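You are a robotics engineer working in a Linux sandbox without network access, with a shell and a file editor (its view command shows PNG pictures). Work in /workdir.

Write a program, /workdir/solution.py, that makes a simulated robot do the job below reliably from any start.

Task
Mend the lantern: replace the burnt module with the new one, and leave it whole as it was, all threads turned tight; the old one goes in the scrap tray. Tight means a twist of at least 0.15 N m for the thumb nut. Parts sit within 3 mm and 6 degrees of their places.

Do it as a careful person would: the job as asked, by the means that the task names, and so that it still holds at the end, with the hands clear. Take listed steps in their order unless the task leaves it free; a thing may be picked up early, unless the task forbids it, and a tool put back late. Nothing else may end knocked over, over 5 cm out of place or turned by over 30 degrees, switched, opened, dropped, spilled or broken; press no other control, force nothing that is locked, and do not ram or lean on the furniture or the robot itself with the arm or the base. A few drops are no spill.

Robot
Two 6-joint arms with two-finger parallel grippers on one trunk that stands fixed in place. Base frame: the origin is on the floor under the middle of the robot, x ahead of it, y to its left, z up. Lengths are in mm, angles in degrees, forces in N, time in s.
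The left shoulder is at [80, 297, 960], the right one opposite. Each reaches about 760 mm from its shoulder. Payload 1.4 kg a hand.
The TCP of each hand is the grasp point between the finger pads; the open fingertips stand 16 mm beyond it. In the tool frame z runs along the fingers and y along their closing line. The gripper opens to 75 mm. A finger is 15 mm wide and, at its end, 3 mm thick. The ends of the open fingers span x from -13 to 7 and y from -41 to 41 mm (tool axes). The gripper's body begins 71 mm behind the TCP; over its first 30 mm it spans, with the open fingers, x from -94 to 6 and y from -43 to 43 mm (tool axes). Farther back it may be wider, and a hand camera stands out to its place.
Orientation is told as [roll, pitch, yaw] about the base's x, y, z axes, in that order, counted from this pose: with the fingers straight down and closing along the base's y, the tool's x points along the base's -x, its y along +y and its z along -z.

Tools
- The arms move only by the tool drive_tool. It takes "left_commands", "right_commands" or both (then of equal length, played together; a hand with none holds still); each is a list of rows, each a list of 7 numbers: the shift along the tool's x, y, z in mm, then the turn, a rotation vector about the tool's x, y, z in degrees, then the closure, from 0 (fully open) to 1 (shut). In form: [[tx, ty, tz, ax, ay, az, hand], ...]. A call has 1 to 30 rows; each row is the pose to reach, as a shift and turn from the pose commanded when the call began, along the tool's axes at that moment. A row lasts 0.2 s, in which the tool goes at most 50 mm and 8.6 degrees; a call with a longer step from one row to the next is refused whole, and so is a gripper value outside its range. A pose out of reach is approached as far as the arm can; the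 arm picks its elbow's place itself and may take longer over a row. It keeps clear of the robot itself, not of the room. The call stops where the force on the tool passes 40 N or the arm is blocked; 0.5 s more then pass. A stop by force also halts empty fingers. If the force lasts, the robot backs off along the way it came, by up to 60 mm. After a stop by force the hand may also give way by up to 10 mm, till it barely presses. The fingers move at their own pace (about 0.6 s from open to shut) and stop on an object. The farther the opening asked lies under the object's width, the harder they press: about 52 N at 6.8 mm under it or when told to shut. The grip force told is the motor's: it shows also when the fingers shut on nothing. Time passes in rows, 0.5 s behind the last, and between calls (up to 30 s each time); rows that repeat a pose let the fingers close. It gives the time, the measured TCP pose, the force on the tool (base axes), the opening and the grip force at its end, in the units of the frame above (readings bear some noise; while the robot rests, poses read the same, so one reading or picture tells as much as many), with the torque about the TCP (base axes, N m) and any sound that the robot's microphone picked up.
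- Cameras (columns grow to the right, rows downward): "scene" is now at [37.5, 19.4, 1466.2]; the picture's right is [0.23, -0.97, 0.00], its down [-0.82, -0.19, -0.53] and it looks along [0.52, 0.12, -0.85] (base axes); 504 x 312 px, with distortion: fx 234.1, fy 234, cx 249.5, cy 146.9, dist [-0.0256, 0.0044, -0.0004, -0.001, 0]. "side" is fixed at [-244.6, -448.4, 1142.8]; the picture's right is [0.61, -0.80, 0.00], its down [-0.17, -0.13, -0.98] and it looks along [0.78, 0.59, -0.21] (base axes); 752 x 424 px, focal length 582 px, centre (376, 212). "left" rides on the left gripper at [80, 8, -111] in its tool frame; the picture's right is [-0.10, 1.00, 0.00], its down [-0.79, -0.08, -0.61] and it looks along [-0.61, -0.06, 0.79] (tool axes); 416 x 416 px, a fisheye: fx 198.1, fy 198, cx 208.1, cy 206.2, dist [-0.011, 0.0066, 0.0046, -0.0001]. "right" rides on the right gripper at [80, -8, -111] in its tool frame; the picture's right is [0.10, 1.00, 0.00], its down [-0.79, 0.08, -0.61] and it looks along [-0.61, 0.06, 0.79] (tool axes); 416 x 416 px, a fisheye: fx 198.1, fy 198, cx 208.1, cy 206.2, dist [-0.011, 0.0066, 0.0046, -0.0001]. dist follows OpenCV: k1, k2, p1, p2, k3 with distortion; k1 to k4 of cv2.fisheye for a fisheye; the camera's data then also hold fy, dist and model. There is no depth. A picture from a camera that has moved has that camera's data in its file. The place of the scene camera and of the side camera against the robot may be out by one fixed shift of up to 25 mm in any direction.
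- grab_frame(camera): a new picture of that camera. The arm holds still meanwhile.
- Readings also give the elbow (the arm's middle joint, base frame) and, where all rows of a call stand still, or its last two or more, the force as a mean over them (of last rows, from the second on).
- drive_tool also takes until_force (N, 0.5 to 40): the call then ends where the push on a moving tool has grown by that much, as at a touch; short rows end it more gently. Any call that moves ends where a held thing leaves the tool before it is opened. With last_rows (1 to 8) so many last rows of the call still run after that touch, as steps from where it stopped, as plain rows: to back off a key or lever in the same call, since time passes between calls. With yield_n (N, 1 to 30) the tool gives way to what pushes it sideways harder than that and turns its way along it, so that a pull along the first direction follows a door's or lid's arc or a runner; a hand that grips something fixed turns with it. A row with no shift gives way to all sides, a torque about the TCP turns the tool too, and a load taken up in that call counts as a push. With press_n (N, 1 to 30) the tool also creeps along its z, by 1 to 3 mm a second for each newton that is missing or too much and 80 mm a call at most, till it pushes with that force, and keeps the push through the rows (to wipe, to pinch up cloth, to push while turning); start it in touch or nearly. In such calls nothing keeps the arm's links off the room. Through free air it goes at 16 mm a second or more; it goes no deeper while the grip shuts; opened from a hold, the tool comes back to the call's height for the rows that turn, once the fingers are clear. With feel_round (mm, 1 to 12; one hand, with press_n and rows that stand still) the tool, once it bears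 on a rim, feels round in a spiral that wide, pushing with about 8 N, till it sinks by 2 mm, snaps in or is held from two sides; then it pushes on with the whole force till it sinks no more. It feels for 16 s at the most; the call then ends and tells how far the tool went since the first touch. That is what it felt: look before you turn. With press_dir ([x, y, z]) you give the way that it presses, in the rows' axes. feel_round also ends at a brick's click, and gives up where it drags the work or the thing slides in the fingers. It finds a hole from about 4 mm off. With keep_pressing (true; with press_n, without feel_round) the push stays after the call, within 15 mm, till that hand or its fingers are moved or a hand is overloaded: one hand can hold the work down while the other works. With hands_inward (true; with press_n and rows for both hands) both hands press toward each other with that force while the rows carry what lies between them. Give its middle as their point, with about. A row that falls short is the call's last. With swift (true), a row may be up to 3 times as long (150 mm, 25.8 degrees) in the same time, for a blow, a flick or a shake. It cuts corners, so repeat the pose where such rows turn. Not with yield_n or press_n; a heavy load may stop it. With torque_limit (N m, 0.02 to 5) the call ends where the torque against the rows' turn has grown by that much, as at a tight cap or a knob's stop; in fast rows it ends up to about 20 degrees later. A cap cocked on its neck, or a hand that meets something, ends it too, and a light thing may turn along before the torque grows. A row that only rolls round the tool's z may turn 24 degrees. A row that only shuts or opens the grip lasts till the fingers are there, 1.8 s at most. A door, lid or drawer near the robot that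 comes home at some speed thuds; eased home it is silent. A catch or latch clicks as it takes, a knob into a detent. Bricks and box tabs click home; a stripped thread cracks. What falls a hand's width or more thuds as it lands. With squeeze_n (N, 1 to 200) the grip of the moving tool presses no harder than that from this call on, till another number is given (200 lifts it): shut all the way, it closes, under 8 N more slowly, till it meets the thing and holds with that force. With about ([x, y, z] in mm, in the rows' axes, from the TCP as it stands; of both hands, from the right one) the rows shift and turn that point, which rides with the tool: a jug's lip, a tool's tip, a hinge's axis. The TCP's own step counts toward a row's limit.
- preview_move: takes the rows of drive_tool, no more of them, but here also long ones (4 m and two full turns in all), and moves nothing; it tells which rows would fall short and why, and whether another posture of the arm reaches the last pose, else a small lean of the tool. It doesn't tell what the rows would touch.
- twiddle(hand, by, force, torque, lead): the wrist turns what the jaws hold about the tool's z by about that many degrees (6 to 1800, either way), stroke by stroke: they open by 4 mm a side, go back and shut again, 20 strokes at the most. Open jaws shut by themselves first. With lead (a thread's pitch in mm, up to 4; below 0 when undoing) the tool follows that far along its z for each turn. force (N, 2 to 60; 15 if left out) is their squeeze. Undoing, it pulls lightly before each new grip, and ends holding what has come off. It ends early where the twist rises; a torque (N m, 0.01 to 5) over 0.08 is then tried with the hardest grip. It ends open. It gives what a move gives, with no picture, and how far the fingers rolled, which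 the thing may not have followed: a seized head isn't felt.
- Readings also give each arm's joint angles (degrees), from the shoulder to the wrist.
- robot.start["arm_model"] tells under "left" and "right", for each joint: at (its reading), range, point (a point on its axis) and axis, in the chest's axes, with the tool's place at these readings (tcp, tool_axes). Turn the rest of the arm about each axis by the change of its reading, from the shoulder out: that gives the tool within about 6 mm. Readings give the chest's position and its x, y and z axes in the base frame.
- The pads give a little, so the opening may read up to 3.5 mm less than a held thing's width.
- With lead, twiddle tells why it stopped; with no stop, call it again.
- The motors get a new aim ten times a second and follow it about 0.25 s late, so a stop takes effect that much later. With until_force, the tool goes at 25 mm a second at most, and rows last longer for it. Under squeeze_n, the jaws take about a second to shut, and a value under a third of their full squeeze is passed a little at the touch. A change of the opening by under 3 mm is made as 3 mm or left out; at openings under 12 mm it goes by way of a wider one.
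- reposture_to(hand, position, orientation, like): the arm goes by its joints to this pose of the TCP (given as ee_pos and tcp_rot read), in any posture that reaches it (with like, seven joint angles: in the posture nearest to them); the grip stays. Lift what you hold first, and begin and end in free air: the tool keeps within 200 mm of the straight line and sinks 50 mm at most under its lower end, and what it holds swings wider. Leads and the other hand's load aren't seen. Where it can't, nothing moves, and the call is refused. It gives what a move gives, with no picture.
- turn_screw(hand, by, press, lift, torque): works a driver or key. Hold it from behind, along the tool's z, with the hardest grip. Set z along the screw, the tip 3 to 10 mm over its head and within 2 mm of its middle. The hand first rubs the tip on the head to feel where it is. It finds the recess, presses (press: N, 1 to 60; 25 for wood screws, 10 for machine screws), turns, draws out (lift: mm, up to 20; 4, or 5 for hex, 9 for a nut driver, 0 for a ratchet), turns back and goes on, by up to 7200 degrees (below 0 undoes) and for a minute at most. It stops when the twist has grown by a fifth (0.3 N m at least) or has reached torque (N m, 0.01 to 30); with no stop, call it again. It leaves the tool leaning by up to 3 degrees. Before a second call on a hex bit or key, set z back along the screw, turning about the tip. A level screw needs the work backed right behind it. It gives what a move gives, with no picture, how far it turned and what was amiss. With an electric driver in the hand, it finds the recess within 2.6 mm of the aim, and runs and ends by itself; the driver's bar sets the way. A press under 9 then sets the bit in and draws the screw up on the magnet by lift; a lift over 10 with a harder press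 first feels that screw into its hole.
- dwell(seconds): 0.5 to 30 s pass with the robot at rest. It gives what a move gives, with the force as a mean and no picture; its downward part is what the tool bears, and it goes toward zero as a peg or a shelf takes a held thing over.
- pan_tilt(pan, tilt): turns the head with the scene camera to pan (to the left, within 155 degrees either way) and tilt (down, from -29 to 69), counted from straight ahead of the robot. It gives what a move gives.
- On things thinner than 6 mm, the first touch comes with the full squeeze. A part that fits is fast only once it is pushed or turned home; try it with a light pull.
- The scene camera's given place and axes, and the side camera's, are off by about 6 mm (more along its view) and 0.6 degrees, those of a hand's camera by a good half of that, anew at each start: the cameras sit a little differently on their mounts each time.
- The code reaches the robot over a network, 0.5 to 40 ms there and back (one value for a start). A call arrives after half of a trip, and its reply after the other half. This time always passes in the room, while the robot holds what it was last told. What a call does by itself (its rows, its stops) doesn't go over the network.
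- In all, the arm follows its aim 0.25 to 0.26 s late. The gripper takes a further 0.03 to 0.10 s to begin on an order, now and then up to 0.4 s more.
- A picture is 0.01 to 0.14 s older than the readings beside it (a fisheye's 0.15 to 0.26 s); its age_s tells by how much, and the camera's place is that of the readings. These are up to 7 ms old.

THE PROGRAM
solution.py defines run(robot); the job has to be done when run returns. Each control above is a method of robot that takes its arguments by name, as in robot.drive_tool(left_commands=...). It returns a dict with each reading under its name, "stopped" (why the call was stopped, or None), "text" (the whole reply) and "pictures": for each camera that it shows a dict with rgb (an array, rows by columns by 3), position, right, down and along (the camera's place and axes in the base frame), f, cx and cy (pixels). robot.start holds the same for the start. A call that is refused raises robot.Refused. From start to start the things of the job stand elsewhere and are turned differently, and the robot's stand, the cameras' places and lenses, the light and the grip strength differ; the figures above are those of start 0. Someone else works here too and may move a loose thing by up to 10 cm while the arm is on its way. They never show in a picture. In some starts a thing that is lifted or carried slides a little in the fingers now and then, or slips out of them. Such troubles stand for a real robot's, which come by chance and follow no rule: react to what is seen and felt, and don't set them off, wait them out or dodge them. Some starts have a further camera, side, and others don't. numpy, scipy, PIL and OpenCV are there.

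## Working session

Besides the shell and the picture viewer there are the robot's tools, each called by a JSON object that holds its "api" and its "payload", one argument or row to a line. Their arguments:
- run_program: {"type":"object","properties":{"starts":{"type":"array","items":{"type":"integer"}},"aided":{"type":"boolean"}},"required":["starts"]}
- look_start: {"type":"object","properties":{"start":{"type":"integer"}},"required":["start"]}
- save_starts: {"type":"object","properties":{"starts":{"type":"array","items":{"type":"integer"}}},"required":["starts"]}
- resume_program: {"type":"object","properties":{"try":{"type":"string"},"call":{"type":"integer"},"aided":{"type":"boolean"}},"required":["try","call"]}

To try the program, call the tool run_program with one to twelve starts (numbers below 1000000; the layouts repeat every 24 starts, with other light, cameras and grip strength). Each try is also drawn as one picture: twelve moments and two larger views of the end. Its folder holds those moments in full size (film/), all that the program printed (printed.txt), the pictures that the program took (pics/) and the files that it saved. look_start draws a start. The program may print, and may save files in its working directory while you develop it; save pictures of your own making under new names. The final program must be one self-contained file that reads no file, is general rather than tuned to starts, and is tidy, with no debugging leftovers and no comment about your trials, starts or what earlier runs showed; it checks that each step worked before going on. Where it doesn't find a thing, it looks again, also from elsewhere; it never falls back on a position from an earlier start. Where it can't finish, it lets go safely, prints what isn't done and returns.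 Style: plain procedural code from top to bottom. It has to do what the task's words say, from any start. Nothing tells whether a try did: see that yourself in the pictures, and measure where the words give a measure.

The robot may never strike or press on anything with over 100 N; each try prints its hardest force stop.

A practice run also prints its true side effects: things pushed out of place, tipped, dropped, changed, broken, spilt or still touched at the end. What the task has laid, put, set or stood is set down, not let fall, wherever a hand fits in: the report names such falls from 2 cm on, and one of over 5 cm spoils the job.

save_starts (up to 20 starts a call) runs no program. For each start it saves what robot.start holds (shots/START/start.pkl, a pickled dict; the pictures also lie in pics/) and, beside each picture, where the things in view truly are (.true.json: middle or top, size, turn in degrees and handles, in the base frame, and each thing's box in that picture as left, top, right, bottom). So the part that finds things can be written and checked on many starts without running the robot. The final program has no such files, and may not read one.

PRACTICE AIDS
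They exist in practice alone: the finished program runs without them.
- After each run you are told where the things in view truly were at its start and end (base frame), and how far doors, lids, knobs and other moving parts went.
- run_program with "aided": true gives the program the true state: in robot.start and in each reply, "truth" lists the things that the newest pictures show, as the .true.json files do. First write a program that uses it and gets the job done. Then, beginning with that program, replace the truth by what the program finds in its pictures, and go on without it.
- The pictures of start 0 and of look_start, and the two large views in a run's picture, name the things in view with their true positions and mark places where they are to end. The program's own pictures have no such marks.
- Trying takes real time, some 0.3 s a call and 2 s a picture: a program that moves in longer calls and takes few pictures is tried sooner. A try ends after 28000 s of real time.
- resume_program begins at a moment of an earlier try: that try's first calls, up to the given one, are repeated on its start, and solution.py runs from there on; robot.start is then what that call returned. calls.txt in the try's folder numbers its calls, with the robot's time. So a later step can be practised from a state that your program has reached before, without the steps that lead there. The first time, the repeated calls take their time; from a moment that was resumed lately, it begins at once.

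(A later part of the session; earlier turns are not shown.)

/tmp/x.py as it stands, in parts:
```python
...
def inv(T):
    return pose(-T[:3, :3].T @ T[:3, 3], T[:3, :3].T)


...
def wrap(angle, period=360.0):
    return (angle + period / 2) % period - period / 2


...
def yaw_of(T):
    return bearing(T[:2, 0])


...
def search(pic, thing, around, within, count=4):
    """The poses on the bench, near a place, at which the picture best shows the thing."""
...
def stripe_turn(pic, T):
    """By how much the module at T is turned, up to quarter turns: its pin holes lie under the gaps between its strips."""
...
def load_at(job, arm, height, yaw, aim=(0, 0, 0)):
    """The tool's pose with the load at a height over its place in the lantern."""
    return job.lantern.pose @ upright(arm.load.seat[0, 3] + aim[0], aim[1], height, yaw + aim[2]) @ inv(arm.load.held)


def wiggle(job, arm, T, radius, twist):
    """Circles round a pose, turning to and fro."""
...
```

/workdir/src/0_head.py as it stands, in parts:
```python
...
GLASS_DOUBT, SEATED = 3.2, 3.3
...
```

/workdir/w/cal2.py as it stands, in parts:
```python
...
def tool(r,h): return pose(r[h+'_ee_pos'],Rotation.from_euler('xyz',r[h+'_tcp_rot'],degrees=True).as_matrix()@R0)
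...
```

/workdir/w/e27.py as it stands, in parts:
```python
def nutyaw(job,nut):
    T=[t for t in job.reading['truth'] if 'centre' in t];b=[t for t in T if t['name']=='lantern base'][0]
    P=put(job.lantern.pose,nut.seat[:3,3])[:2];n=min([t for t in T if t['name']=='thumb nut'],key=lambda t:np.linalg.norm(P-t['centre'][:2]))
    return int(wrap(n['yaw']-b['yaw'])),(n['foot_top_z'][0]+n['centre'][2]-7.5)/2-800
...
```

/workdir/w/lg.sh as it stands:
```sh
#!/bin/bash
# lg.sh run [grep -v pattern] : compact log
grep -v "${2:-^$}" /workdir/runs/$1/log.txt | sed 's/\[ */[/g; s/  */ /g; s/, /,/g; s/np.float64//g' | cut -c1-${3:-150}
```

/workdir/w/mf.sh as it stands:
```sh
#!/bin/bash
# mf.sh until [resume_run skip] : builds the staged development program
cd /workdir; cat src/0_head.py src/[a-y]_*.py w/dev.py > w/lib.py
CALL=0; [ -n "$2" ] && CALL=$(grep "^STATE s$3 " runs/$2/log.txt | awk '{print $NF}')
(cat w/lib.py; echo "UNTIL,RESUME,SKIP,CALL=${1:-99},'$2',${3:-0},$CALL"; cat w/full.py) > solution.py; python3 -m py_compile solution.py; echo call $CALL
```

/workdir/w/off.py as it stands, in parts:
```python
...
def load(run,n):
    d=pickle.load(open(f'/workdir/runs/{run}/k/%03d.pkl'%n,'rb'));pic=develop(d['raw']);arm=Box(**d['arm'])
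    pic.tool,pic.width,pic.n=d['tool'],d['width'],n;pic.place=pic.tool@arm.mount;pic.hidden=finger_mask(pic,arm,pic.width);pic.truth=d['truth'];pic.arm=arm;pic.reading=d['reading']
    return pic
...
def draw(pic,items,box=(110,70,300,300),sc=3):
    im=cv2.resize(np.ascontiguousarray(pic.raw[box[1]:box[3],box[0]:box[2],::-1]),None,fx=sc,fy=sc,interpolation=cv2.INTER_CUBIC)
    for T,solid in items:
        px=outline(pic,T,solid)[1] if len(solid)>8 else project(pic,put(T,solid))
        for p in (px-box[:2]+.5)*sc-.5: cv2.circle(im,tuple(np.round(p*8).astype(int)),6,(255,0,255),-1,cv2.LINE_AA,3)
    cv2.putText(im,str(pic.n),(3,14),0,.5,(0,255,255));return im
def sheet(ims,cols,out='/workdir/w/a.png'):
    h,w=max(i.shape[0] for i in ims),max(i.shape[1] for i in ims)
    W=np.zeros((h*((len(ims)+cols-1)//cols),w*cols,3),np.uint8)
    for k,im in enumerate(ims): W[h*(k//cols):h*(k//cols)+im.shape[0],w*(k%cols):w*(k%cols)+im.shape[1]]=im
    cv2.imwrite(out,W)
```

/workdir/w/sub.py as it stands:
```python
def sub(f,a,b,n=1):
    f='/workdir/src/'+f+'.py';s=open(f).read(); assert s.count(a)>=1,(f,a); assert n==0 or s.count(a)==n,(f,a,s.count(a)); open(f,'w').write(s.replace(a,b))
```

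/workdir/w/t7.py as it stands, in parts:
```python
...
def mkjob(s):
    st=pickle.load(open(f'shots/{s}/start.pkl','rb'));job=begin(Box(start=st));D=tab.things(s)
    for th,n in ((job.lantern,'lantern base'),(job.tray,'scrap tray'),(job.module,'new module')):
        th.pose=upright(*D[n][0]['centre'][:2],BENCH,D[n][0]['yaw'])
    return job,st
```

```bash
cd /workdir; cat > w/t9.py <<'E'
import re,sys,numpy as np
for run in sys.argv[1:]:
    L=open(f'runs/{run}/log.txt').read();S=L[L.index('STEP 9 '):L.index('STATE s9 ')]
    by=re.findall(r'n base (\d+),(-?\d+),\d+ (-?\d+)',L[:L.index('STEP 9 ')])[-1];out=[];F=None
    for l in S.split('\n'):
        if l.startswith('  . '): F=re.search(r'F \[(.*?)\]',l)[1].split(',')[2]
        m=re.search(r'PART in L \[(.*?)\] yaw (\S+)',l)
        if m: p=np.array(m[1].split(),float)
        m=re.search(r'NOW +module (\d+),(-?\d+),\d+ (-?\d+) t(\d+) f(\d+)',l)
        if m and p[2]<62:
            e=(int(m[3])-int(by[2])+90)%180-90
            if abs(e)<45: out.append('(%.1f,%.1f y%d z%.1f/%d F%d)'%(p[0],p[1],e,p[2],int(m[5])-740,float(F)))
            else: out.append('x%.1f'%p[2])
    print(run,' '.join(out))
E
python3 w/t9.py 039_start1 039_start3 039_start5 039_start8 039_start16 039_start23 044_start26 044_start33
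```

```text
039_start1 x59.4 x59.5 x59.5 (-0.1,0.1 y-1 z57.2/57 F2) (0.5,0.1 y-1 z52.3/52 F4)
039_start3 x60.5 x60.4 x60.5 (0.2,-0.3 y2 z58.3/58 F2) (-0.3,-0.3 y2 z56.6/56 F0) (-0.3,-0.4 y2 z54.5/54 F4) (-0.4,-0.7 y1 z51.9/52 F1)
039_start5 (0.8,-0.3 y2 z56.5/55 F1) (1.1,0.0 y2 z53.9/52 F6)
039_start8 x60.2 x60.2 x60.1 (-0.3,0.0 y2 z55.9/55 F1) (-0.3,-0.1 y2 z52.5/52 F4)
039_start16 x60.2 x60.2 x60.2 (0.7,0.1 y1 z56.5/56 F1) (0.0,0.2 y1 z52.8/52 F3)
039_start23 (-0.1,0.2 y-2 z56.4/56 F0) (-0.1,-0.2 y-3 z52.3/52 F4)
044_start26 x59.8 x59.7 x59.5 (-0.2,-0.5 y4 z58.7/59 F4) (0.3,-0.4 y4 z58.9/59 F4) (0.4,-0.4 y4 z58.8/59 F4) x59.8 x59.7 x59.7 x59.8 (0.6,-0.3 y4 z59.0/59 F4) (-0.7,-0.5 y5 z59.0/59 F4) (0.3,-0.3 y4 z59.0/59 F4) (0.1,1.2 y5 z60.0/60 F4) x59.9 x59.9 x59.7 x59.8 x59.8 (-0.7,-1.3 y5 z59.9/60 F5) (0.9,-0.2 y5 z59.1/59 F3) (-1.4,0.8 y5 z59.8/60 F2) (0.2,-0.3 y5 z59.1/59 F4) (0.9,-0.2 y5 z59.2/59 F3) x59.8 x59.9 x59.8 x59.9 x59.9 x59.8 (-0.8,-0.2 y6 z59.3/59 F4) (1.0,-0.0 y6 z59.4/59 F5) (-0.5,-0.2 y6 z59.5/59 F4) (-0.6,-0.2 y6 z59.5/59 F4) (1.0,-0.0 y6 z59.5/59 F4) (-2.0,-2.0 y6 z60.2/60 F3) x59.7 x59.6 x59.7 (-0.1,-0.4 y3 z58.4/59 F4) (-0.3,-0.5 y3 z58.4/59 F5) (-0.1,-0.4 y3 z58.4/59 F3) x59.8 x59.7 x59.8 x59.8 (0.4,-0.4 y2 z56.8/57 F1) (0.3,-0.4 y2 z55.3/55 F3) (-0.1,-0.5 y2 z52.0/52 F2)
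044_start33 x60.6 x60.5 x60.5 (0.2,-0.4 y5 z60.0/59 F5) (0.2,-0.3 y5 z59.9/59 F4) (0.2,-0.3 y5 z59.9/59 F4) x60.6 x60.6 x60.6 x60.5 (1.0,0.8 y5 z61.1/60 F3) (-2.9,-0.9 y5 z61.2/60 F4) (1.2,-0.3 y5 z59.9/58 F3) (0.9,2.5 y5 z61.0/60 F5) x60.7 x60.7 x60.7 x60.7 x60.6 (-0.2,-1.8 y5 z60.6/59 F8) (2.2,0.6 y5 z61.0/60 F7) (-0.9,1.2 y5 z61.0/60 F7) (-1.7,-2.0 y5 z61.0/60 F5) (0.6,1.3 y5 z60.9/60 F7) x60.4 x60.3 x60.4 x60.4 x60.3 x60.4 (-0.4,0.8 y5 z60.8/60 F5) (0.8,-2.4 y6 z60.4/59 F6) (-0.5,1.8 y5 z60.8/60 F4) (-2.0,-2.2 y6 z60.6/60 F7) (1.8,1.4 y5 z60.7/60 F5) (-0.3,-0.3 y5 z59.8/59 F5) x59.8 x59.7 x59.8 (0.6,-0.3 y0 z55.6/55 F1) (0.3,-0.5 y1 z52.4/52 F5)
```

```bash
cd /workdir; w/mf.sh 99 >/dev/null; cat > w/t10.py <<'E'
import sys;sys.path.insert(0,'w')
from off import *
import re,lib
ims=[]
for run in sys.argv[1:]:
    L=open(f'runs/{run}/log.txt').read();S=L[L.index('STEP 9 '):L.index('STATE s9 ')]
    ns=[int(n) for n in re.findall(r'HELD (\d+) new module',S)];out=[]
    for n in ns[1:40:3]:
        pic=load(run,n);d=pickle.load(open(f'runs/{run}/k/%03d.pkl'%n,'rb'));held=d['things']['new module8'][1];Lp=d['things']['lantern0'][0]
        T={t['name']:t for t in pic.truth if 'centre' in t}
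        if 'lantern base' not in T or 'new module' not in T: continue
        true=wrap(T['new module']['yaw']-T['lantern base']['yaw'],90);est=wrap(yaw_of(inv(Lp)@pic.tool@held),90)
        st=stripe_turn(pic,inv(pic.arm.mount)@held);out.append('%d/%.1f'%(round(true-est),st))
        if len(out)==2: ims.append(draw(pic,[],(170,190,260,280),4))
    print(run,' '.join(out))
sheet(ims,4)
E
python3 w/t10.py 039_start1 039_start3 039_start5 039_start8 039_start16 039_start23 044_start26 044_start33
```

```text
039_start1 -1/0.7 -1/-3.6 -1/-2.9 -1/10.4
039_start3 1/1.8 2/13.3 2/2.1 2/1.7
039_start5 2/0.5 2/14.4
039_start8 1/0.5 2/0.8 3/1.5 2/12.6
039_start16 2/0.2 1/-0.7 1/-0.7 1/14.1
039_start23 -3/0.7 -2/1.0
044_start26 2/3.6 4/5.5 4/2.7 4/2.3 4/5.3 4/12.9 4/2.9 4/2.6 5/7.7 5/8.9 5/4.3 5/3.2 5/3.6
044_start33 2/0.1 2/-0.3 5/3.2 5/15.6 5/2.2 5/2.3 5/12.7 5/15.5 4/2.5 5/2.3 5/3.0 5/9.6 5/4.8
```

View /workdir/w/a.png

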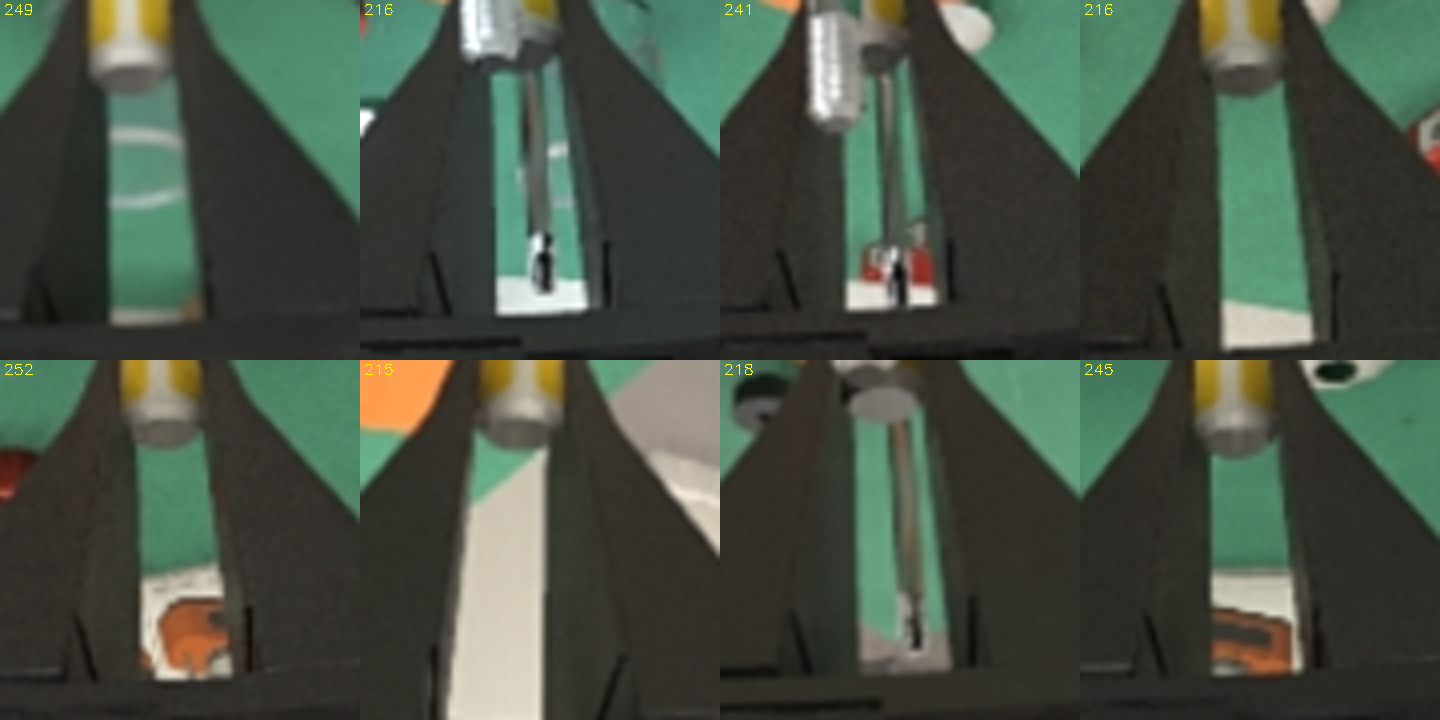

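```bash
cd /workdir; python3 - <<'E'
import sys;sys.path.insert(0,'w')
from sub import sub
sub('0_head','GLASS_DOUBT, SEATED = 3.2, 3.3\n','GLASS_DOUBT, SEATED = 3.2, 3.3\nTRIAL_TURNS = (0, 0, 3.5, -3.5, 0, 3.5, -3.5, 7, -7)\n')
sub('f_handle','''def fit_in(job''','''def jitter_of(job, dip):
    """The shift and turn from the aim at which a dip is tried, as the sight may be a little out."""
    keyed = job.worker.load is job.module
    radius = min(dip * (0.1 * (dip > 3) if keyed else 0.3 * (dip > 1)), 1.5)
    return np.array([radius * np.cos(2.4 * dip), radius * np.sin(2.4 * dip), keyed * TRIAL_TURNS[dip % len(TRIAL_TURNS)]])


def fit_in(job''')
sub('f_handle','jitter = (dip > 1) * min(0.3 * dip, 1.5) * np.array([np.cos(2.4 * dip), np.sin(2.4 * dip), 0])','jitter = jitter_of(job, dip)')
sub('f_handle','wiggle(job, arm, load_at(job, arm, T[2, 3] - 6, yaw), 3, 2)','wiggle(job, arm, load_at(job, arm, T[2, 3] - 6, yaw + jitter[2]), 3, 2)')
sub('f_handle','for dips in (range(3), range(3, 7), range(7, 12), range(12, 18)):','for dips in (range(4), range(4, 9), range(9, 13), range(13, 18)):')
E
w/lg.sh 044_start40 '^$' 190 | sed 's/\[[-0-9.]*,[-0-9.]*,[-0-9.]*\] o/o/' > /tmp/l; sed -n '/STEP 1 /,/STEP 2 /p' /tmp/l | cut -c1-170 | head -50; sed -n '/STEP 8 /,$p' /tmp/l | grep -v HELD | tail -22 | cut -c1-170
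```

```text
STEP 1 survey [] t 0.0
 . 1 t 1.2 3 l [320.9 233.4 1029.6] -14.0 F [-3.1,1.5,-2.3] o 75.0 0.0 
 . 2 t 3.3 8 r [268.2 -43.5 1004.9] 51.0 F [-2.5,-2.2,-1.6] o 75.0 0.0 
 . 3 t 5.9 10 l [214.3 485.5 1021.6] 49.1 F [3.3,3.1,1.2] o 75.0 0.0 
 . 4 t 10.0 18 r [215. -484. 1020.2] -50.5 F [2.0,-1.1,0.7] o 75.0 0.0 
 SEARCH lantern [(0.41,array([518.,160.]),0.05)]
 . 7 t 22.4 17 l [505.3 162.8 944.5] -16.6 F [-9.1,1.9,-3.6] o 75.0 0.1 
 MOUNT left [-3.27 4.08 4.33 -0.01 0.07 -0. ] 60.13 0.16
 SEARCH lantern [(0.42,array([522.,152.]),0.0)]
 SEE 8 lantern rms 0.25 sup 162 / 277 dq [-0.08 -0.39 0.85 3.05 -0.11 0.1 ] dW [15.52 16.85 -2.89] -> [500.1 157. ] 117.1
 SEARCH scrap tray [(0.46,array([578.,-23.]),0.03)]
 . 9 t 31.2 16 l [212.4 484.4 1021.1] 49.2 F [1.7,1.5,1.0] o 75.0 0.0 
 . 10 t 36.6 24 r [551.3 -36.9 837. ] 28.4 F [-2.4,-1.4,-0.1] o 75.0 0.0 
 MOUNT right [0.69 1.49 -4.05 -0.03 0.05 -0.02] 58.58 0.15
 SEARCH scrap tray [(0.36,array([608.,-12.]),0.03)]
 SEE 11 scrap tray rms 0.43 sup 25 / 138 dq [-0. 0.89 -0.08 -1.06 -1.1 0.64] dW [-6.79 6.2 0.39] -> [599.7 -16. ] 70.4
 . 12 t 44.1 25 r [213.8 -483.2 1019.4] -50.7 F [2.5,-1.2,1.0] o 75.0 0.0 
 SEARCH scrap tray [(0.47,array([578.,-23.]),0.03)]
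 . 15 t 52.2 24 r [550.6 -34.9 836. ] 28.8 F [-2.2,-1.3,-0.4] o 75.0 0.1 
 MOUNT right [0.62 1.45 -4.36 0. 0.06 -0.02] 59.65 0.13
 SEARCH scrap tray [(0.37,array([610.,-12.]),0.03)]
 SEE 16 scrap tray rms 0.44 sup 25 / 138 dq [-0.01 0.82 -0.1 -1. -1.05 0.61] dW [-7.18 6.78 0.89] -> [601. -16.4] 70.9
 . 17 t 59.7 25 r [212.6 -482.9 1017.3] -50.8 F [1.1,-0.3,-0.2] o 75.0 0.0 
 SEARCH scrap tray [(0.43,array([570.,-39.]),0.03)]
 . 20 t 68.1 24 r [542.4 -51.4 836.2] 27.7 F [-5.8,-3.3,0.5] o 75.0 0.1 
 MOUNT right [0.61 1.33 -4.42 0. 0.01 -0.06] 47.97 0.16
 SEARCH scrap tray [(0.37,array([611.,-9.]),0.03)]
 SEE 21 scrap tray rms 0.53 sup 32 / 116 dq [0.32 -2.5 -0.48 1.34 -2.66 1.89] dW [20.9 -27.75 -1.56] -> [644.4 0.7] 68.4
 SEARCH new module [(0.68,array([678.,152.]),0.09),(0.42,array([762.,293.]),0.03),(0.35,array([754.,-107.]),0.03),(0.28,array([810.,304.]),0.03),(0.28,array([894.,-123.])
 . 22 t 75.8 24 r [213.6 -481.9 1019. ] -49.8 F [1.4,-1.7,0.4] o 75.0 0.0 
 . 23 t 81.4 25 l [619.9 163.9 851.1] -13.3 F [1.5,0.1,1.0] o 75.0 0.0 
 MOUNT left [-3.01 4.09 3.82 -0.1 0.01 0.03] 23.72 0.27
 SEARCH new module [(0.61,array([687.,149.]),0.25),(0.24,array([760.,287.]),0.04)]
 SEE 24 new module rms 0.3 sup 34 / 63 dq [0.02 -0.13 -0.03 -0.05 -0.07 -0.38] dW [0.83 0.19 3.55] -> [687.4 149. ] 3.5
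 . 25 t 86.8 23 l [212.5 484.6 1020.2] 49.2 F [3.6,3.4,3.3] o 75.0 0.2 
 NOW n base 515,156,804 -64 t0 f740; module 697,150,760 -98 t0 f740; lector 515,156,811 -64 t0 f803; globe 515,156,818 -64 t0 f786; n hood 515,156,860 -64 t0 f844; mb nut
STATE s1 after call 27
STEP 2 bring_near [] t 88.2
 . 215 t 430.8 8 l [399.4 497.7 772.7] 30.5 F [0.4,-0.1,1.1] o 36.0 0.0 
 SEE 216 burnt module rms 0.23 sup 46 / 63 dq [-0.03 0.03 -0.06 -0.06 -0.04 0.22] dW [0.12 0.36 -0.49] -> [400.9 498.5] -150.0
 . 217 t 432.7 3 l [399.8 498.2 772.9] 30.5 F [-0.5,-1.2,0.9] o 13.0 35.7 
 . 218 t 434.2 5 l [399.8 497.4 783.4] 30.5 F [-0.1,0.2,-2.1] o 13.0 34.9 
 . 219 t 435.1 2 l [399. 496. 792.] 30.4 F [-0.9,0.4,-2.0] o 13.0 35.5 
 . 221 t 439.9 21 l [627.6 9. 808. ] -27.3 F [1.2,-1.1,-1.2] o 13.0 35.2 
 SEE 222 scrap tray rms 0.7 sup 15 / 179 dq [-1.69 0.07 -0.36 -0.57 0.13 -0.42] dW [-18.22 5.78 14.94] -> [632.3 -14.1] 83.4
 . 223 t 441.1 3 l [627.7 -11.5 812.8] -28.7 F [-7.8,5.7,-1.1] o 13.0 35.0 
 SEE 224 scrap tray rms 0.28 sup 42 / 199 dq [0.09 0.45 0.58 0.38 0.05 -0.11] dW [-1.11 4.45 -10.75] -> [627.7 -14.7] 72.6
 . 225 t 442.5 4 l [622.8 -10.8 806.9] -29.0 F [11.3,-6.8,-1.8] o 13.0 35.4 
 SEE 226 scrap tray rms 0.47 sup 0 / 191 dq [-0. -0. 0. 0. -0. -0.] dW [0.28 -0.36 0.12] -> [628.2 -14.5] 72.7
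 SEARCH scrap tray []
TROUBLE Trouble('the scrap tray is out of sight') [('discard',1535),('scrap',1297),('in_sight',1093)]
 NOW n base 417,159,804 -106 t0 f740; module 697,150,760 -98 t0 f740; lector 529,196,748 -48 t0 f740; globe 390,23,772 -41 t0 f740; n hood 450,395,756 15 t0 f740; mb nut 
TROUBLE Trouble("a pose is out of the arm's reach") [('free_hands',1570),('rise_to',1070),('rise',1065),('move',334),('follow',300),('solve',272)]
 NOW n base 417,159,804 -106 t0 f740; module 697,150,760 -98 t0 f740; lector 529,196,748 -48 t0 f740; globe 390,23,772 -41 t0 f740; n hood 450,395,756 15 t0 f740; mb nut 
TROUBLE Trouble("a pose is out of the arm's reach") [('free_hands',1570),('rise_to',1070),('rise',1065),('move',334),('follow',300),('solve',272)]
 NOW n base 417,159,804 -106 t0 f740; module 697,150,760 -98 t0 f740; lector 529,196,748 -48 t0 f740; globe 390,23,772 -41 t0 f740; n hood 450,395,756 15 t0 f740; mb nut 
TROUBLE Trouble("a pose is out of the arm's reach") [('free_hands',1570),('rise_to',1070),('rise',1065),('move',334),('follow',300),('solve',272)]
 NOW n base 417,159,804 -106 t0 f740; module 697,150,760 -98 t0 f740; lector 529,196,748 -48 t0 f740; globe 390,23,772 -41 t0 f740; n hood 450,395,756 15 t0 f740; mb nut 
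 . 227 t 451.6 29 l [212.2 484.1 1019. ] 49.2 F [2.5,1.1,1.8] o 13.0 34.9 
FAIL 451.6 ['the new module is not in its place','the reflector is not in its place','the globe is not in its place','the hood is not in its place','the thumb nut is not 
```

```bash
cd /workdir; ls; wc -l src/*.py; cat src/0_head.py src/a_geo.py src/b_arm.py
```

```text
__pycache__
pics
runs
shots
solution.py
src
start0
w
   54 src/0_head.py
   88 src/a_geo.py
  219 src/b_arm.py
  207 src/c_cam.py
  190 src/d_see.py
  279 src/e_plan.py
  292 src/f_handle.py
  189 src/g_nuts.py
  123 src/h_main.py
 1641 total
"""Mends the lantern."""
from itertools import chain

import cv2
import numpy as np
from scipy.spatial.transform import Rotation

BENCH = 740.0
CELL = 4.0
GRID = np.dstack(np.meshgrid(np.arange(100, 900, CELL), np.arange(-700, 700, CELL), indexing="ij"))
FINGERS_DOWN = np.diag([-1.0, 1.0, -1.0])
JOINTS = [0, 1, 3, 4, 5, 6]
JOINT_FRICTION = np.array([0.2, 0.7, 0.48, 0.38, 0.45, 0.4])
GEAR_PLAY = np.array([0.17, 0, 0, 0, 0.1, 0.25])
WIND_UP = np.array([1.0, -1.5, -1.2, 1.5, 2.0, 2.0])
WRIST_TIPPING = -0.5
FULL_OPENING, SQUEEZE = 75.0, 5.0
RODS = (-47.0, 47.0)
FINGER = np.array([(-34.8, 1.2, -17.9), (-18.6, 0.1, 0.5), (-9.1, 0.1, 11.4), (-4.7, 0.0, 15.4), (4.5, 0.25, 16.0),
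                   (5.5, 2.7, 15.9), (5.4, 7.65, -11.25), (5.2, 19.4, -38.7), (5.75, 23.55, -50.3)])
GRIPPER_EDGE = np.array([(5, y, -58) for y in range(-60, 61, 20)] + [(5, 90, -110), (60, 60, -200), (60, -60, -200), (5, -90, -110)], float)
FINGER_HULL = np.array([(0, 2, 16), (5, 8, -11), (5, 23, -50), (-18, 2, 0), (-35, 4, -18), (-55, 6, -32), (-70, 10, -50),
                        (-35, 16, -50)], float)
HAND_HULL = np.array([(x, y, -71) for x in (-94, -60, -27, 6) for y in (15, 45)] + [(x, 22, -85) for x in (40, 75, 105)]
                     + [(x, 40, z) for x in (-90, 10) for z in (-130, -190)] + [(100, 22, -130)], float)
CLUTTER_RANGE, CLUTTER_HEIGHT = 100.0, 120.0
PLATE_FRONT, PLATE_TOP = 160.0, 865.0
LANTERN_WEIGHT = 8.3
COMPLIANCE = np.array([0.7, 0.7, 0.7, 5.0, 5.0, 5.0])
MODULE_LEAN, HOLDING_LEAN = 20.0, 62.0
TRAY_FLOOR = 4.0
GLASS_DOUBT, SEATED = 3.2, 3.3
TRIAL_TURNS = (0, 0, 3.5, -3.5, 0, 3.5, -3.5, 7, -7)
HEADWAY, OVER_RODS = 60.0, 146.0
PITCH, THREAD_FOOT, THREAD_TOP, THREAD_TURNS = 1.0, 116.0, 122.0, 6.0
SWING, HELD_SWING = 106.0, 38.0
BEARING_TWIST, TIGHT_TWIST = 0.1, 0.4


class Box:
    """A plain record."""

    def __init__(self, **fields):
        vars(self).update(fields)


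class Trouble(Exception):
    """The job cannot go on as planned."""


class Slipped(Trouble):
    """The load has left the fingers."""


# ---------------------------------------------------------------- geometry

def turn(vector):
    """Rotation matrix of a rotation vector in degrees."""
    return cv2.Rodrigues(np.radians(np.asarray(vector, float)))[0]


def turn_of(matrix):
    return Rotation.from_matrix(matrix).as_rotvec(degrees=True)


def pose(place=(0, 0, 0), axes=None):
    T = np.eye(4)
    T[:3, 3] = place
    if axes is not None:
        T[:3, :3] = axes
    return T


def upright(x, y, z, yaw=0.0):
    return pose([x, y, z], turn([0, 0, yaw]))


def raised(T, height):
    return pose([0, 0, height]) @ T


def inv(T):
    return pose(-T[:3, :3].T @ T[:3, 3], T[:3, :3].T)


def put(T, points):
    return np.asarray(points, float) @ T[:3, :3].T + T[:3, 3]


def squared(matrix):
    u, _, v = np.linalg.svd(matrix)
    return u @ v


def wrap(angle, period=360.0):
    return (angle + period / 2) % period - period / 2


def bearing(vector):
    return float(np.degrees(np.arctan2(vector[1], vector[0])))


def yaw_of(T):
    return bearing(T[:2, 0])


def tilt_of(T):
    return float(np.degrees(np.arccos(np.clip(T[2, 2], -1, 1))))


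def tool_pose(place, yaw, lean=0.0):
    """The tool pointing down, its fingertips leaning forward by lean."""
    return pose(place, turn([0, 0, yaw]) @ turn([0, -lean, 0]) @ FINGERS_DOWN)


def tool_yaw(T):
    return wrap(bearing(T[:2, 1]) - 90)


def between(A, B, share):
    return pose(A[:3, 3] + share * (B[:3, 3] - A[:3, 3]),
                turn(share * turn_of(B[:3, :3] @ A[:3, :3].T)) @ A[:3, :3])


def ramp(value, zero, one):
    return np.clip((value - zero) / (one - zero), 0, 1).astype(np.float32)


def prism(rings, at=(0, 0)):
    """Corner points of a convex solid, from rings of (z, half length, half width, corner radius)."""
    angle = np.radians(np.concatenate([np.linspace(0, 90, 10) + 90 * i for i in range(4)]))
    sx, sy = np.repeat([1, -1, -1, 1], 10), np.repeat([1, 1, -1, -1], 10)
    return np.vstack([np.column_stack([at[0] + sx * (a - r) + r * np.cos(angle),
                                       at[1] + sy * (b - r) + r * np.sin(angle), np.full(40, z)])
                      for z, a, b, r in rings])


def lathe(rings, at=(0, 0)):
    """Corner points of a convex round solid, from rings of (z, radius)."""
    return prism([(z, r, r, r) for z, r in rings], at)


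# ---------------------------------------------------------------- the arm

def make_arm(job, side):
    model = job.robot.start["arm_model"][side]
    chest = np.array(job.reading["chest position"], float)
    axes = np.array(model["axis"], float)[JOINTS]
    raw = job.robot.start["pictures"][side]
    arm = Box(side=side, axes=axes / np.linalg.norm(axes, axis=1)[:, None],
              points=np.array(model["point"], float)[JOINTS] + chest,
              at=np.array(model["at"], float)[JOINTS], limits=np.array(model["range"], float)[JOINTS],
              home=pose(model["tcp"] + chest, squared(np.array(model["tool_axes"], float).T)),
              offset=np.zeros(6), sense=np.zeros(6), trim=np.zeros(6), closure=0.0, weight=0.0, resting=False,
              travel=np.zeros(6), load=None, watched=None, mounted=0, spread=np.diag([1.2] * 6 + [1.0] * 3) ** 2)
    arm.mount = inv(read_pose(job, arm)) @ camera_place(raw)
    arm.command = forward(arm, joints(job, arm))
    return arm


def read_pose(job, arm):
    angles = Rotation.from_euler("xyz", job.reading[arm.side + "_tcp_rot"], degrees=True)
    return pose(job.reading[arm.side + "_ee_pos"], angles.as_matrix() @ FINGERS_DOWN)


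def joints(job, arm):
    """The joint readings, refined by the finer reading of the tool's place."""
    coarse = np.array(job.reading[arm.side + "_joint angles"], float)[JOINTS]
    T, jacobian = forward(arm, coarse, True)
    miss = read_pose(job, arm)[:3, 3] - T[:3, 3]
    lever = np.radians(jacobian[:3])
    return coarse + np.linalg.solve(lever.T @ lever + 10 * np.eye(6), lever.T @ miss)


def opening(job, arm):
    return float(job.reading[arm.side + "_opening"])


def forward(arm, q, with_jacobian=False):
    T, axes, points = np.eye(4), [], []
    for axis, point, angle in zip(arm.axes, arm.points, q - arm.at):
        axes.append(T[:3, :3] @ axis)
        points.append(put(T, point))
        R = turn(axis * angle)
        T = T @ pose(point - R @ point, R)
    T = T @ arm.home
    if with_jacobian:
        return T, np.vstack([np.cross(axes, T[:3, 3] - np.array(points)).T, np.transpose(axes)])
    return T


def inverse(arm, T, seed=None):
    """Joint angles for a tool pose, or None if there are none."""
    if seed is None:
        way = outward(arm, T[:3, 3])
        seed = [way * arm.axes[0, 2], 40, 75, 65, 90, -wrap(tool_yaw(T) - way) * arm.axes[0, 2]]
    q = np.array(seed, float)
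    for _ in range(25):
        now, jacobian = forward(arm, q, True)
        miss = np.r_[T[:3, 3] - now[:3, 3], cv2.Rodrigues(T[:3, :3] @ now[:3, :3].T)[0][:, 0]]
        step = np.degrees(np.linalg.lstsq(jacobian, miss, rcond=None)[0])
        q += step * min(1, 20 / (np.abs(step).max() + 1e-9))
        if np.abs(step).max() < 0.02:
            return q
    return None


def headroom(arm, q):
    """How many degrees the joints stay inside their ranges."""
    return min((q - arm.limits[:, 0]).min(), (arm.limits[:, 1] - q).min())


def reaches(arm, T, margin=3.0):
    q = inverse(arm, T)
    return q is not None and headroom(arm, q - arm.offset) > margin


def slack(arm, q, sense):
    """What the gears' play adds to the joint readings: some links trail their motors, and the wrist tips over."""
    play = -sense * GEAR_PLAY
    play[4] = WRIST_TIPPING * (0.7 * np.tanh(q[5] / 15) + 0.3 * np.sin(np.radians(q[5])))
    return play


def true_joints(job, arm):
    q = joints(job, arm)
    return q + arm.offset + slack(arm, q, arm.sense)


def true_pose(job, arm):
    return forward(arm, true_joints(job, arm))


def send(job, arm, poses, width=None, **options):
    """Drives through commanded poses; returns False if the robot cut the move short."""
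    steps, last, limit = [], arm.command, 3 if options.get("swift") else 1
    arm.closure = arm.closure if width is None else float(1 - width / FULL_OPENING)
    for T in poses:
        gap = inv(last) @ T
        count = int(max(np.linalg.norm(gap[:3, 3]) / 49, np.linalg.norm(turn_of(gap[:3, :3])) / 8.5) / limit) + 1
        steps += [between(last, T, (i + 1) / count) for i in range(count)]
        last = T
    for first in range(0, len(steps), 30):
        chunk, origin = steps[first:first + 30], inv(arm.command)
        rows = [[*(origin @ T)[:3, 3].tolist(), *turn_of((origin @ T)[:3, :3]).tolist(), arm.closure] for T in chunk]
        job.reading = job.robot.drive_tool(**{arm.side + "_commands": rows}, **options)
        arm.command = chunk[-1]
        trace(job, arm, rows)  #dbg
        if job.reading["stopped"]:
            arm.command = forward(arm, joints(job, arm))
            return False
        if "short by" in job.reading["text"]:
            command_anew(job, arm)
            return False
    return True


def command_anew(job, arm):
    """Makes the pose at which the tool stands the commanded one, after the robot has fallen short of another."""
    arm.command = forward(arm, joints(job, arm))
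    job.reading = job.robot.reposture_to(hand=arm.side, position=job.reading[arm.side + "_ee_pos"],
                                         orientation=job.reading[arm.side + "_tcp_rot"],
                                         like=job.reading[arm.side + "_joint angles"])
    trace(job, arm, [])  #dbg


def solve(arm, path, seed):
    """Joint angles along a path of tool poses."""
    angles = []
    for T in path:
        seed = inverse(arm, T, seed)
        if seed is None or headroom(arm, seed - arm.offset) < -3:
            raise Trouble("a pose is out of the arm's reach")
        angles.append(seed)
    return angles


def steer(job, arm, angles, width=None, weight=None, **options):
    """Takes the true joints through these angles, leading each by what friction and the load's weight hold it back.

    width is the fingers' opening; weight is what the hand is to bear at the end.
    """
    last = true_joints(job, arm)
    lead, sense, poses = np.zeros(6), arm.sense, []
    weights = np.linspace(arm.weight, arm.weight if weight is None else weight, len(angles) + 1)[1:]
    for q, arm.weight in zip(angles, weights):
        moves = np.abs(q - last) > 0.04
        lead, sense = np.where(moves, np.sign(q - last), lead), np.where(moves, np.sign(q - last), sense)
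        arm.travel += np.abs(q - last) * moves
        last = np.where(moves, q, last)
        droop = arm.weight * COMPLIANCE * forward(arm, q, True)[1][2] / 1000
        q = q - arm.offset - slack(arm, q, sense) + lead * JOINT_FRICTION + droop
        poses.append(forward(arm, np.clip(q, *(arm.limits.T + [[0.3], [-0.3]]))))
    arm.sense, arm.resting = sense, False
    whole = send(job, arm, poses, width, **options)
    if arm.weight: say('   DROOP', arm.weight, angles[-1] - true_joints(job, arm), 'lev', forward(arm, angles[-1], True)[1][2].round(), 'miss', (true_pose(job, arm) - forward(arm, angles[-1]))[:3, 3])  #dbg
    return whole


def follow(job, arm, path, width=None, **options):
    return steer(job, arm, solve(arm, path, true_joints(job, arm)), width, **options)


def outward(arm, place):
    """The yaw of the tool at which the wrist's roll is in the middle of its range."""
    return bearing(np.asarray(place)[:2] - arm.points[0, :2])


def radius_of(arm, place):
    return np.linalg.norm(np.asarray(place)[..., :2] - arm.points[0, :2], axis=-1)


def round_shoulder(arm, way, radius, height):
    return put(upright(*arm.points[0, :2], 0, way), [radius, 0, height])


def roll_of(arm, T):
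    return wrap(tool_yaw(T) - outward(arm, T[:3, 3]))


def line(arm, A, B, step=35.0):
    """Poses from A to B, curving round the shoulder, with the wrist rolling the way that its range allows."""
    a, b = (np.array([outward(arm, T[:3, 3]), radius_of(arm, T[:3, 3]), T[2, 3], roll_of(arm, T)]) for T in (A, B))
    first, last = (pose(axes=turn([0, 0, -tool_yaw(T)]) @ T[:3, :3]) for T in (A, B))
    angle = np.hypot((b - a)[0] + (b - a)[3], np.linalg.norm(turn_of((last @ first.T)[:3, :3])))
    count = int(max(np.linalg.norm(B[:3, 3] - A[:3, 3]) / step, angle / 7.5)) + 1
    path = []
    for share in np.arange(1, count + 1) / count:
        way, radius, height, roll = a + share * (b - a)
        path.append(upright(*round_shoulder(arm, way, radius, height), way + roll) @ between(first, last, share))
    return path


def move(job, arm, T, width=None, step=35.0):
    return follow(job, arm, line(arm, true_pose(job, arm), T, step) + [T], width)


def lower(job, arm, T, press=0.0):
    """Comes down to a pose with every joint arriving from the same side each time, so that the tool lands alike.

    press is how far it then goes on, or tries to.
    """
    down = line(arm, true_pose(job, arm), raised(T, 9), 20)
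    beyond = [raised(T, -depth) for depth in np.linspace(0, press, int(np.ceil(press / 2.5)) + 1)]
    angles = solve(arm, down + beyond, true_joints(job, arm))
    down, beyond = angles[:len(down)], angles[len(down):]
    levers = forward(arm, beyond[0], True)[1][:3]
    wind = WIND_UP * [1, 1, 1, 1, -np.sign(levers[:, 0] @ levers[:, 4]), 1]
    above = down[-1] - beyond[0]
    wind = np.sign(wind) * np.maximum(np.abs(wind), np.sign(wind) * above)
    angles = [q + wind - above for q in down] + [beyond[0] + wind * share for share in (1, 0.75, 0.5, 0.25)] + beyond
    whole = steer(job, arm, [q + arm.trim for q in angles + angles[-1:]])
    if whole and not press:
        arm.trim = np.clip(arm.trim + 0.5 * np.clip(beyond[0] - true_joints(job, arm), -0.5, 0.5), -1, 1)
    return whole


def set_grip(job, arm, width):
    return send(job, arm, [arm.command] * 3, width)
```

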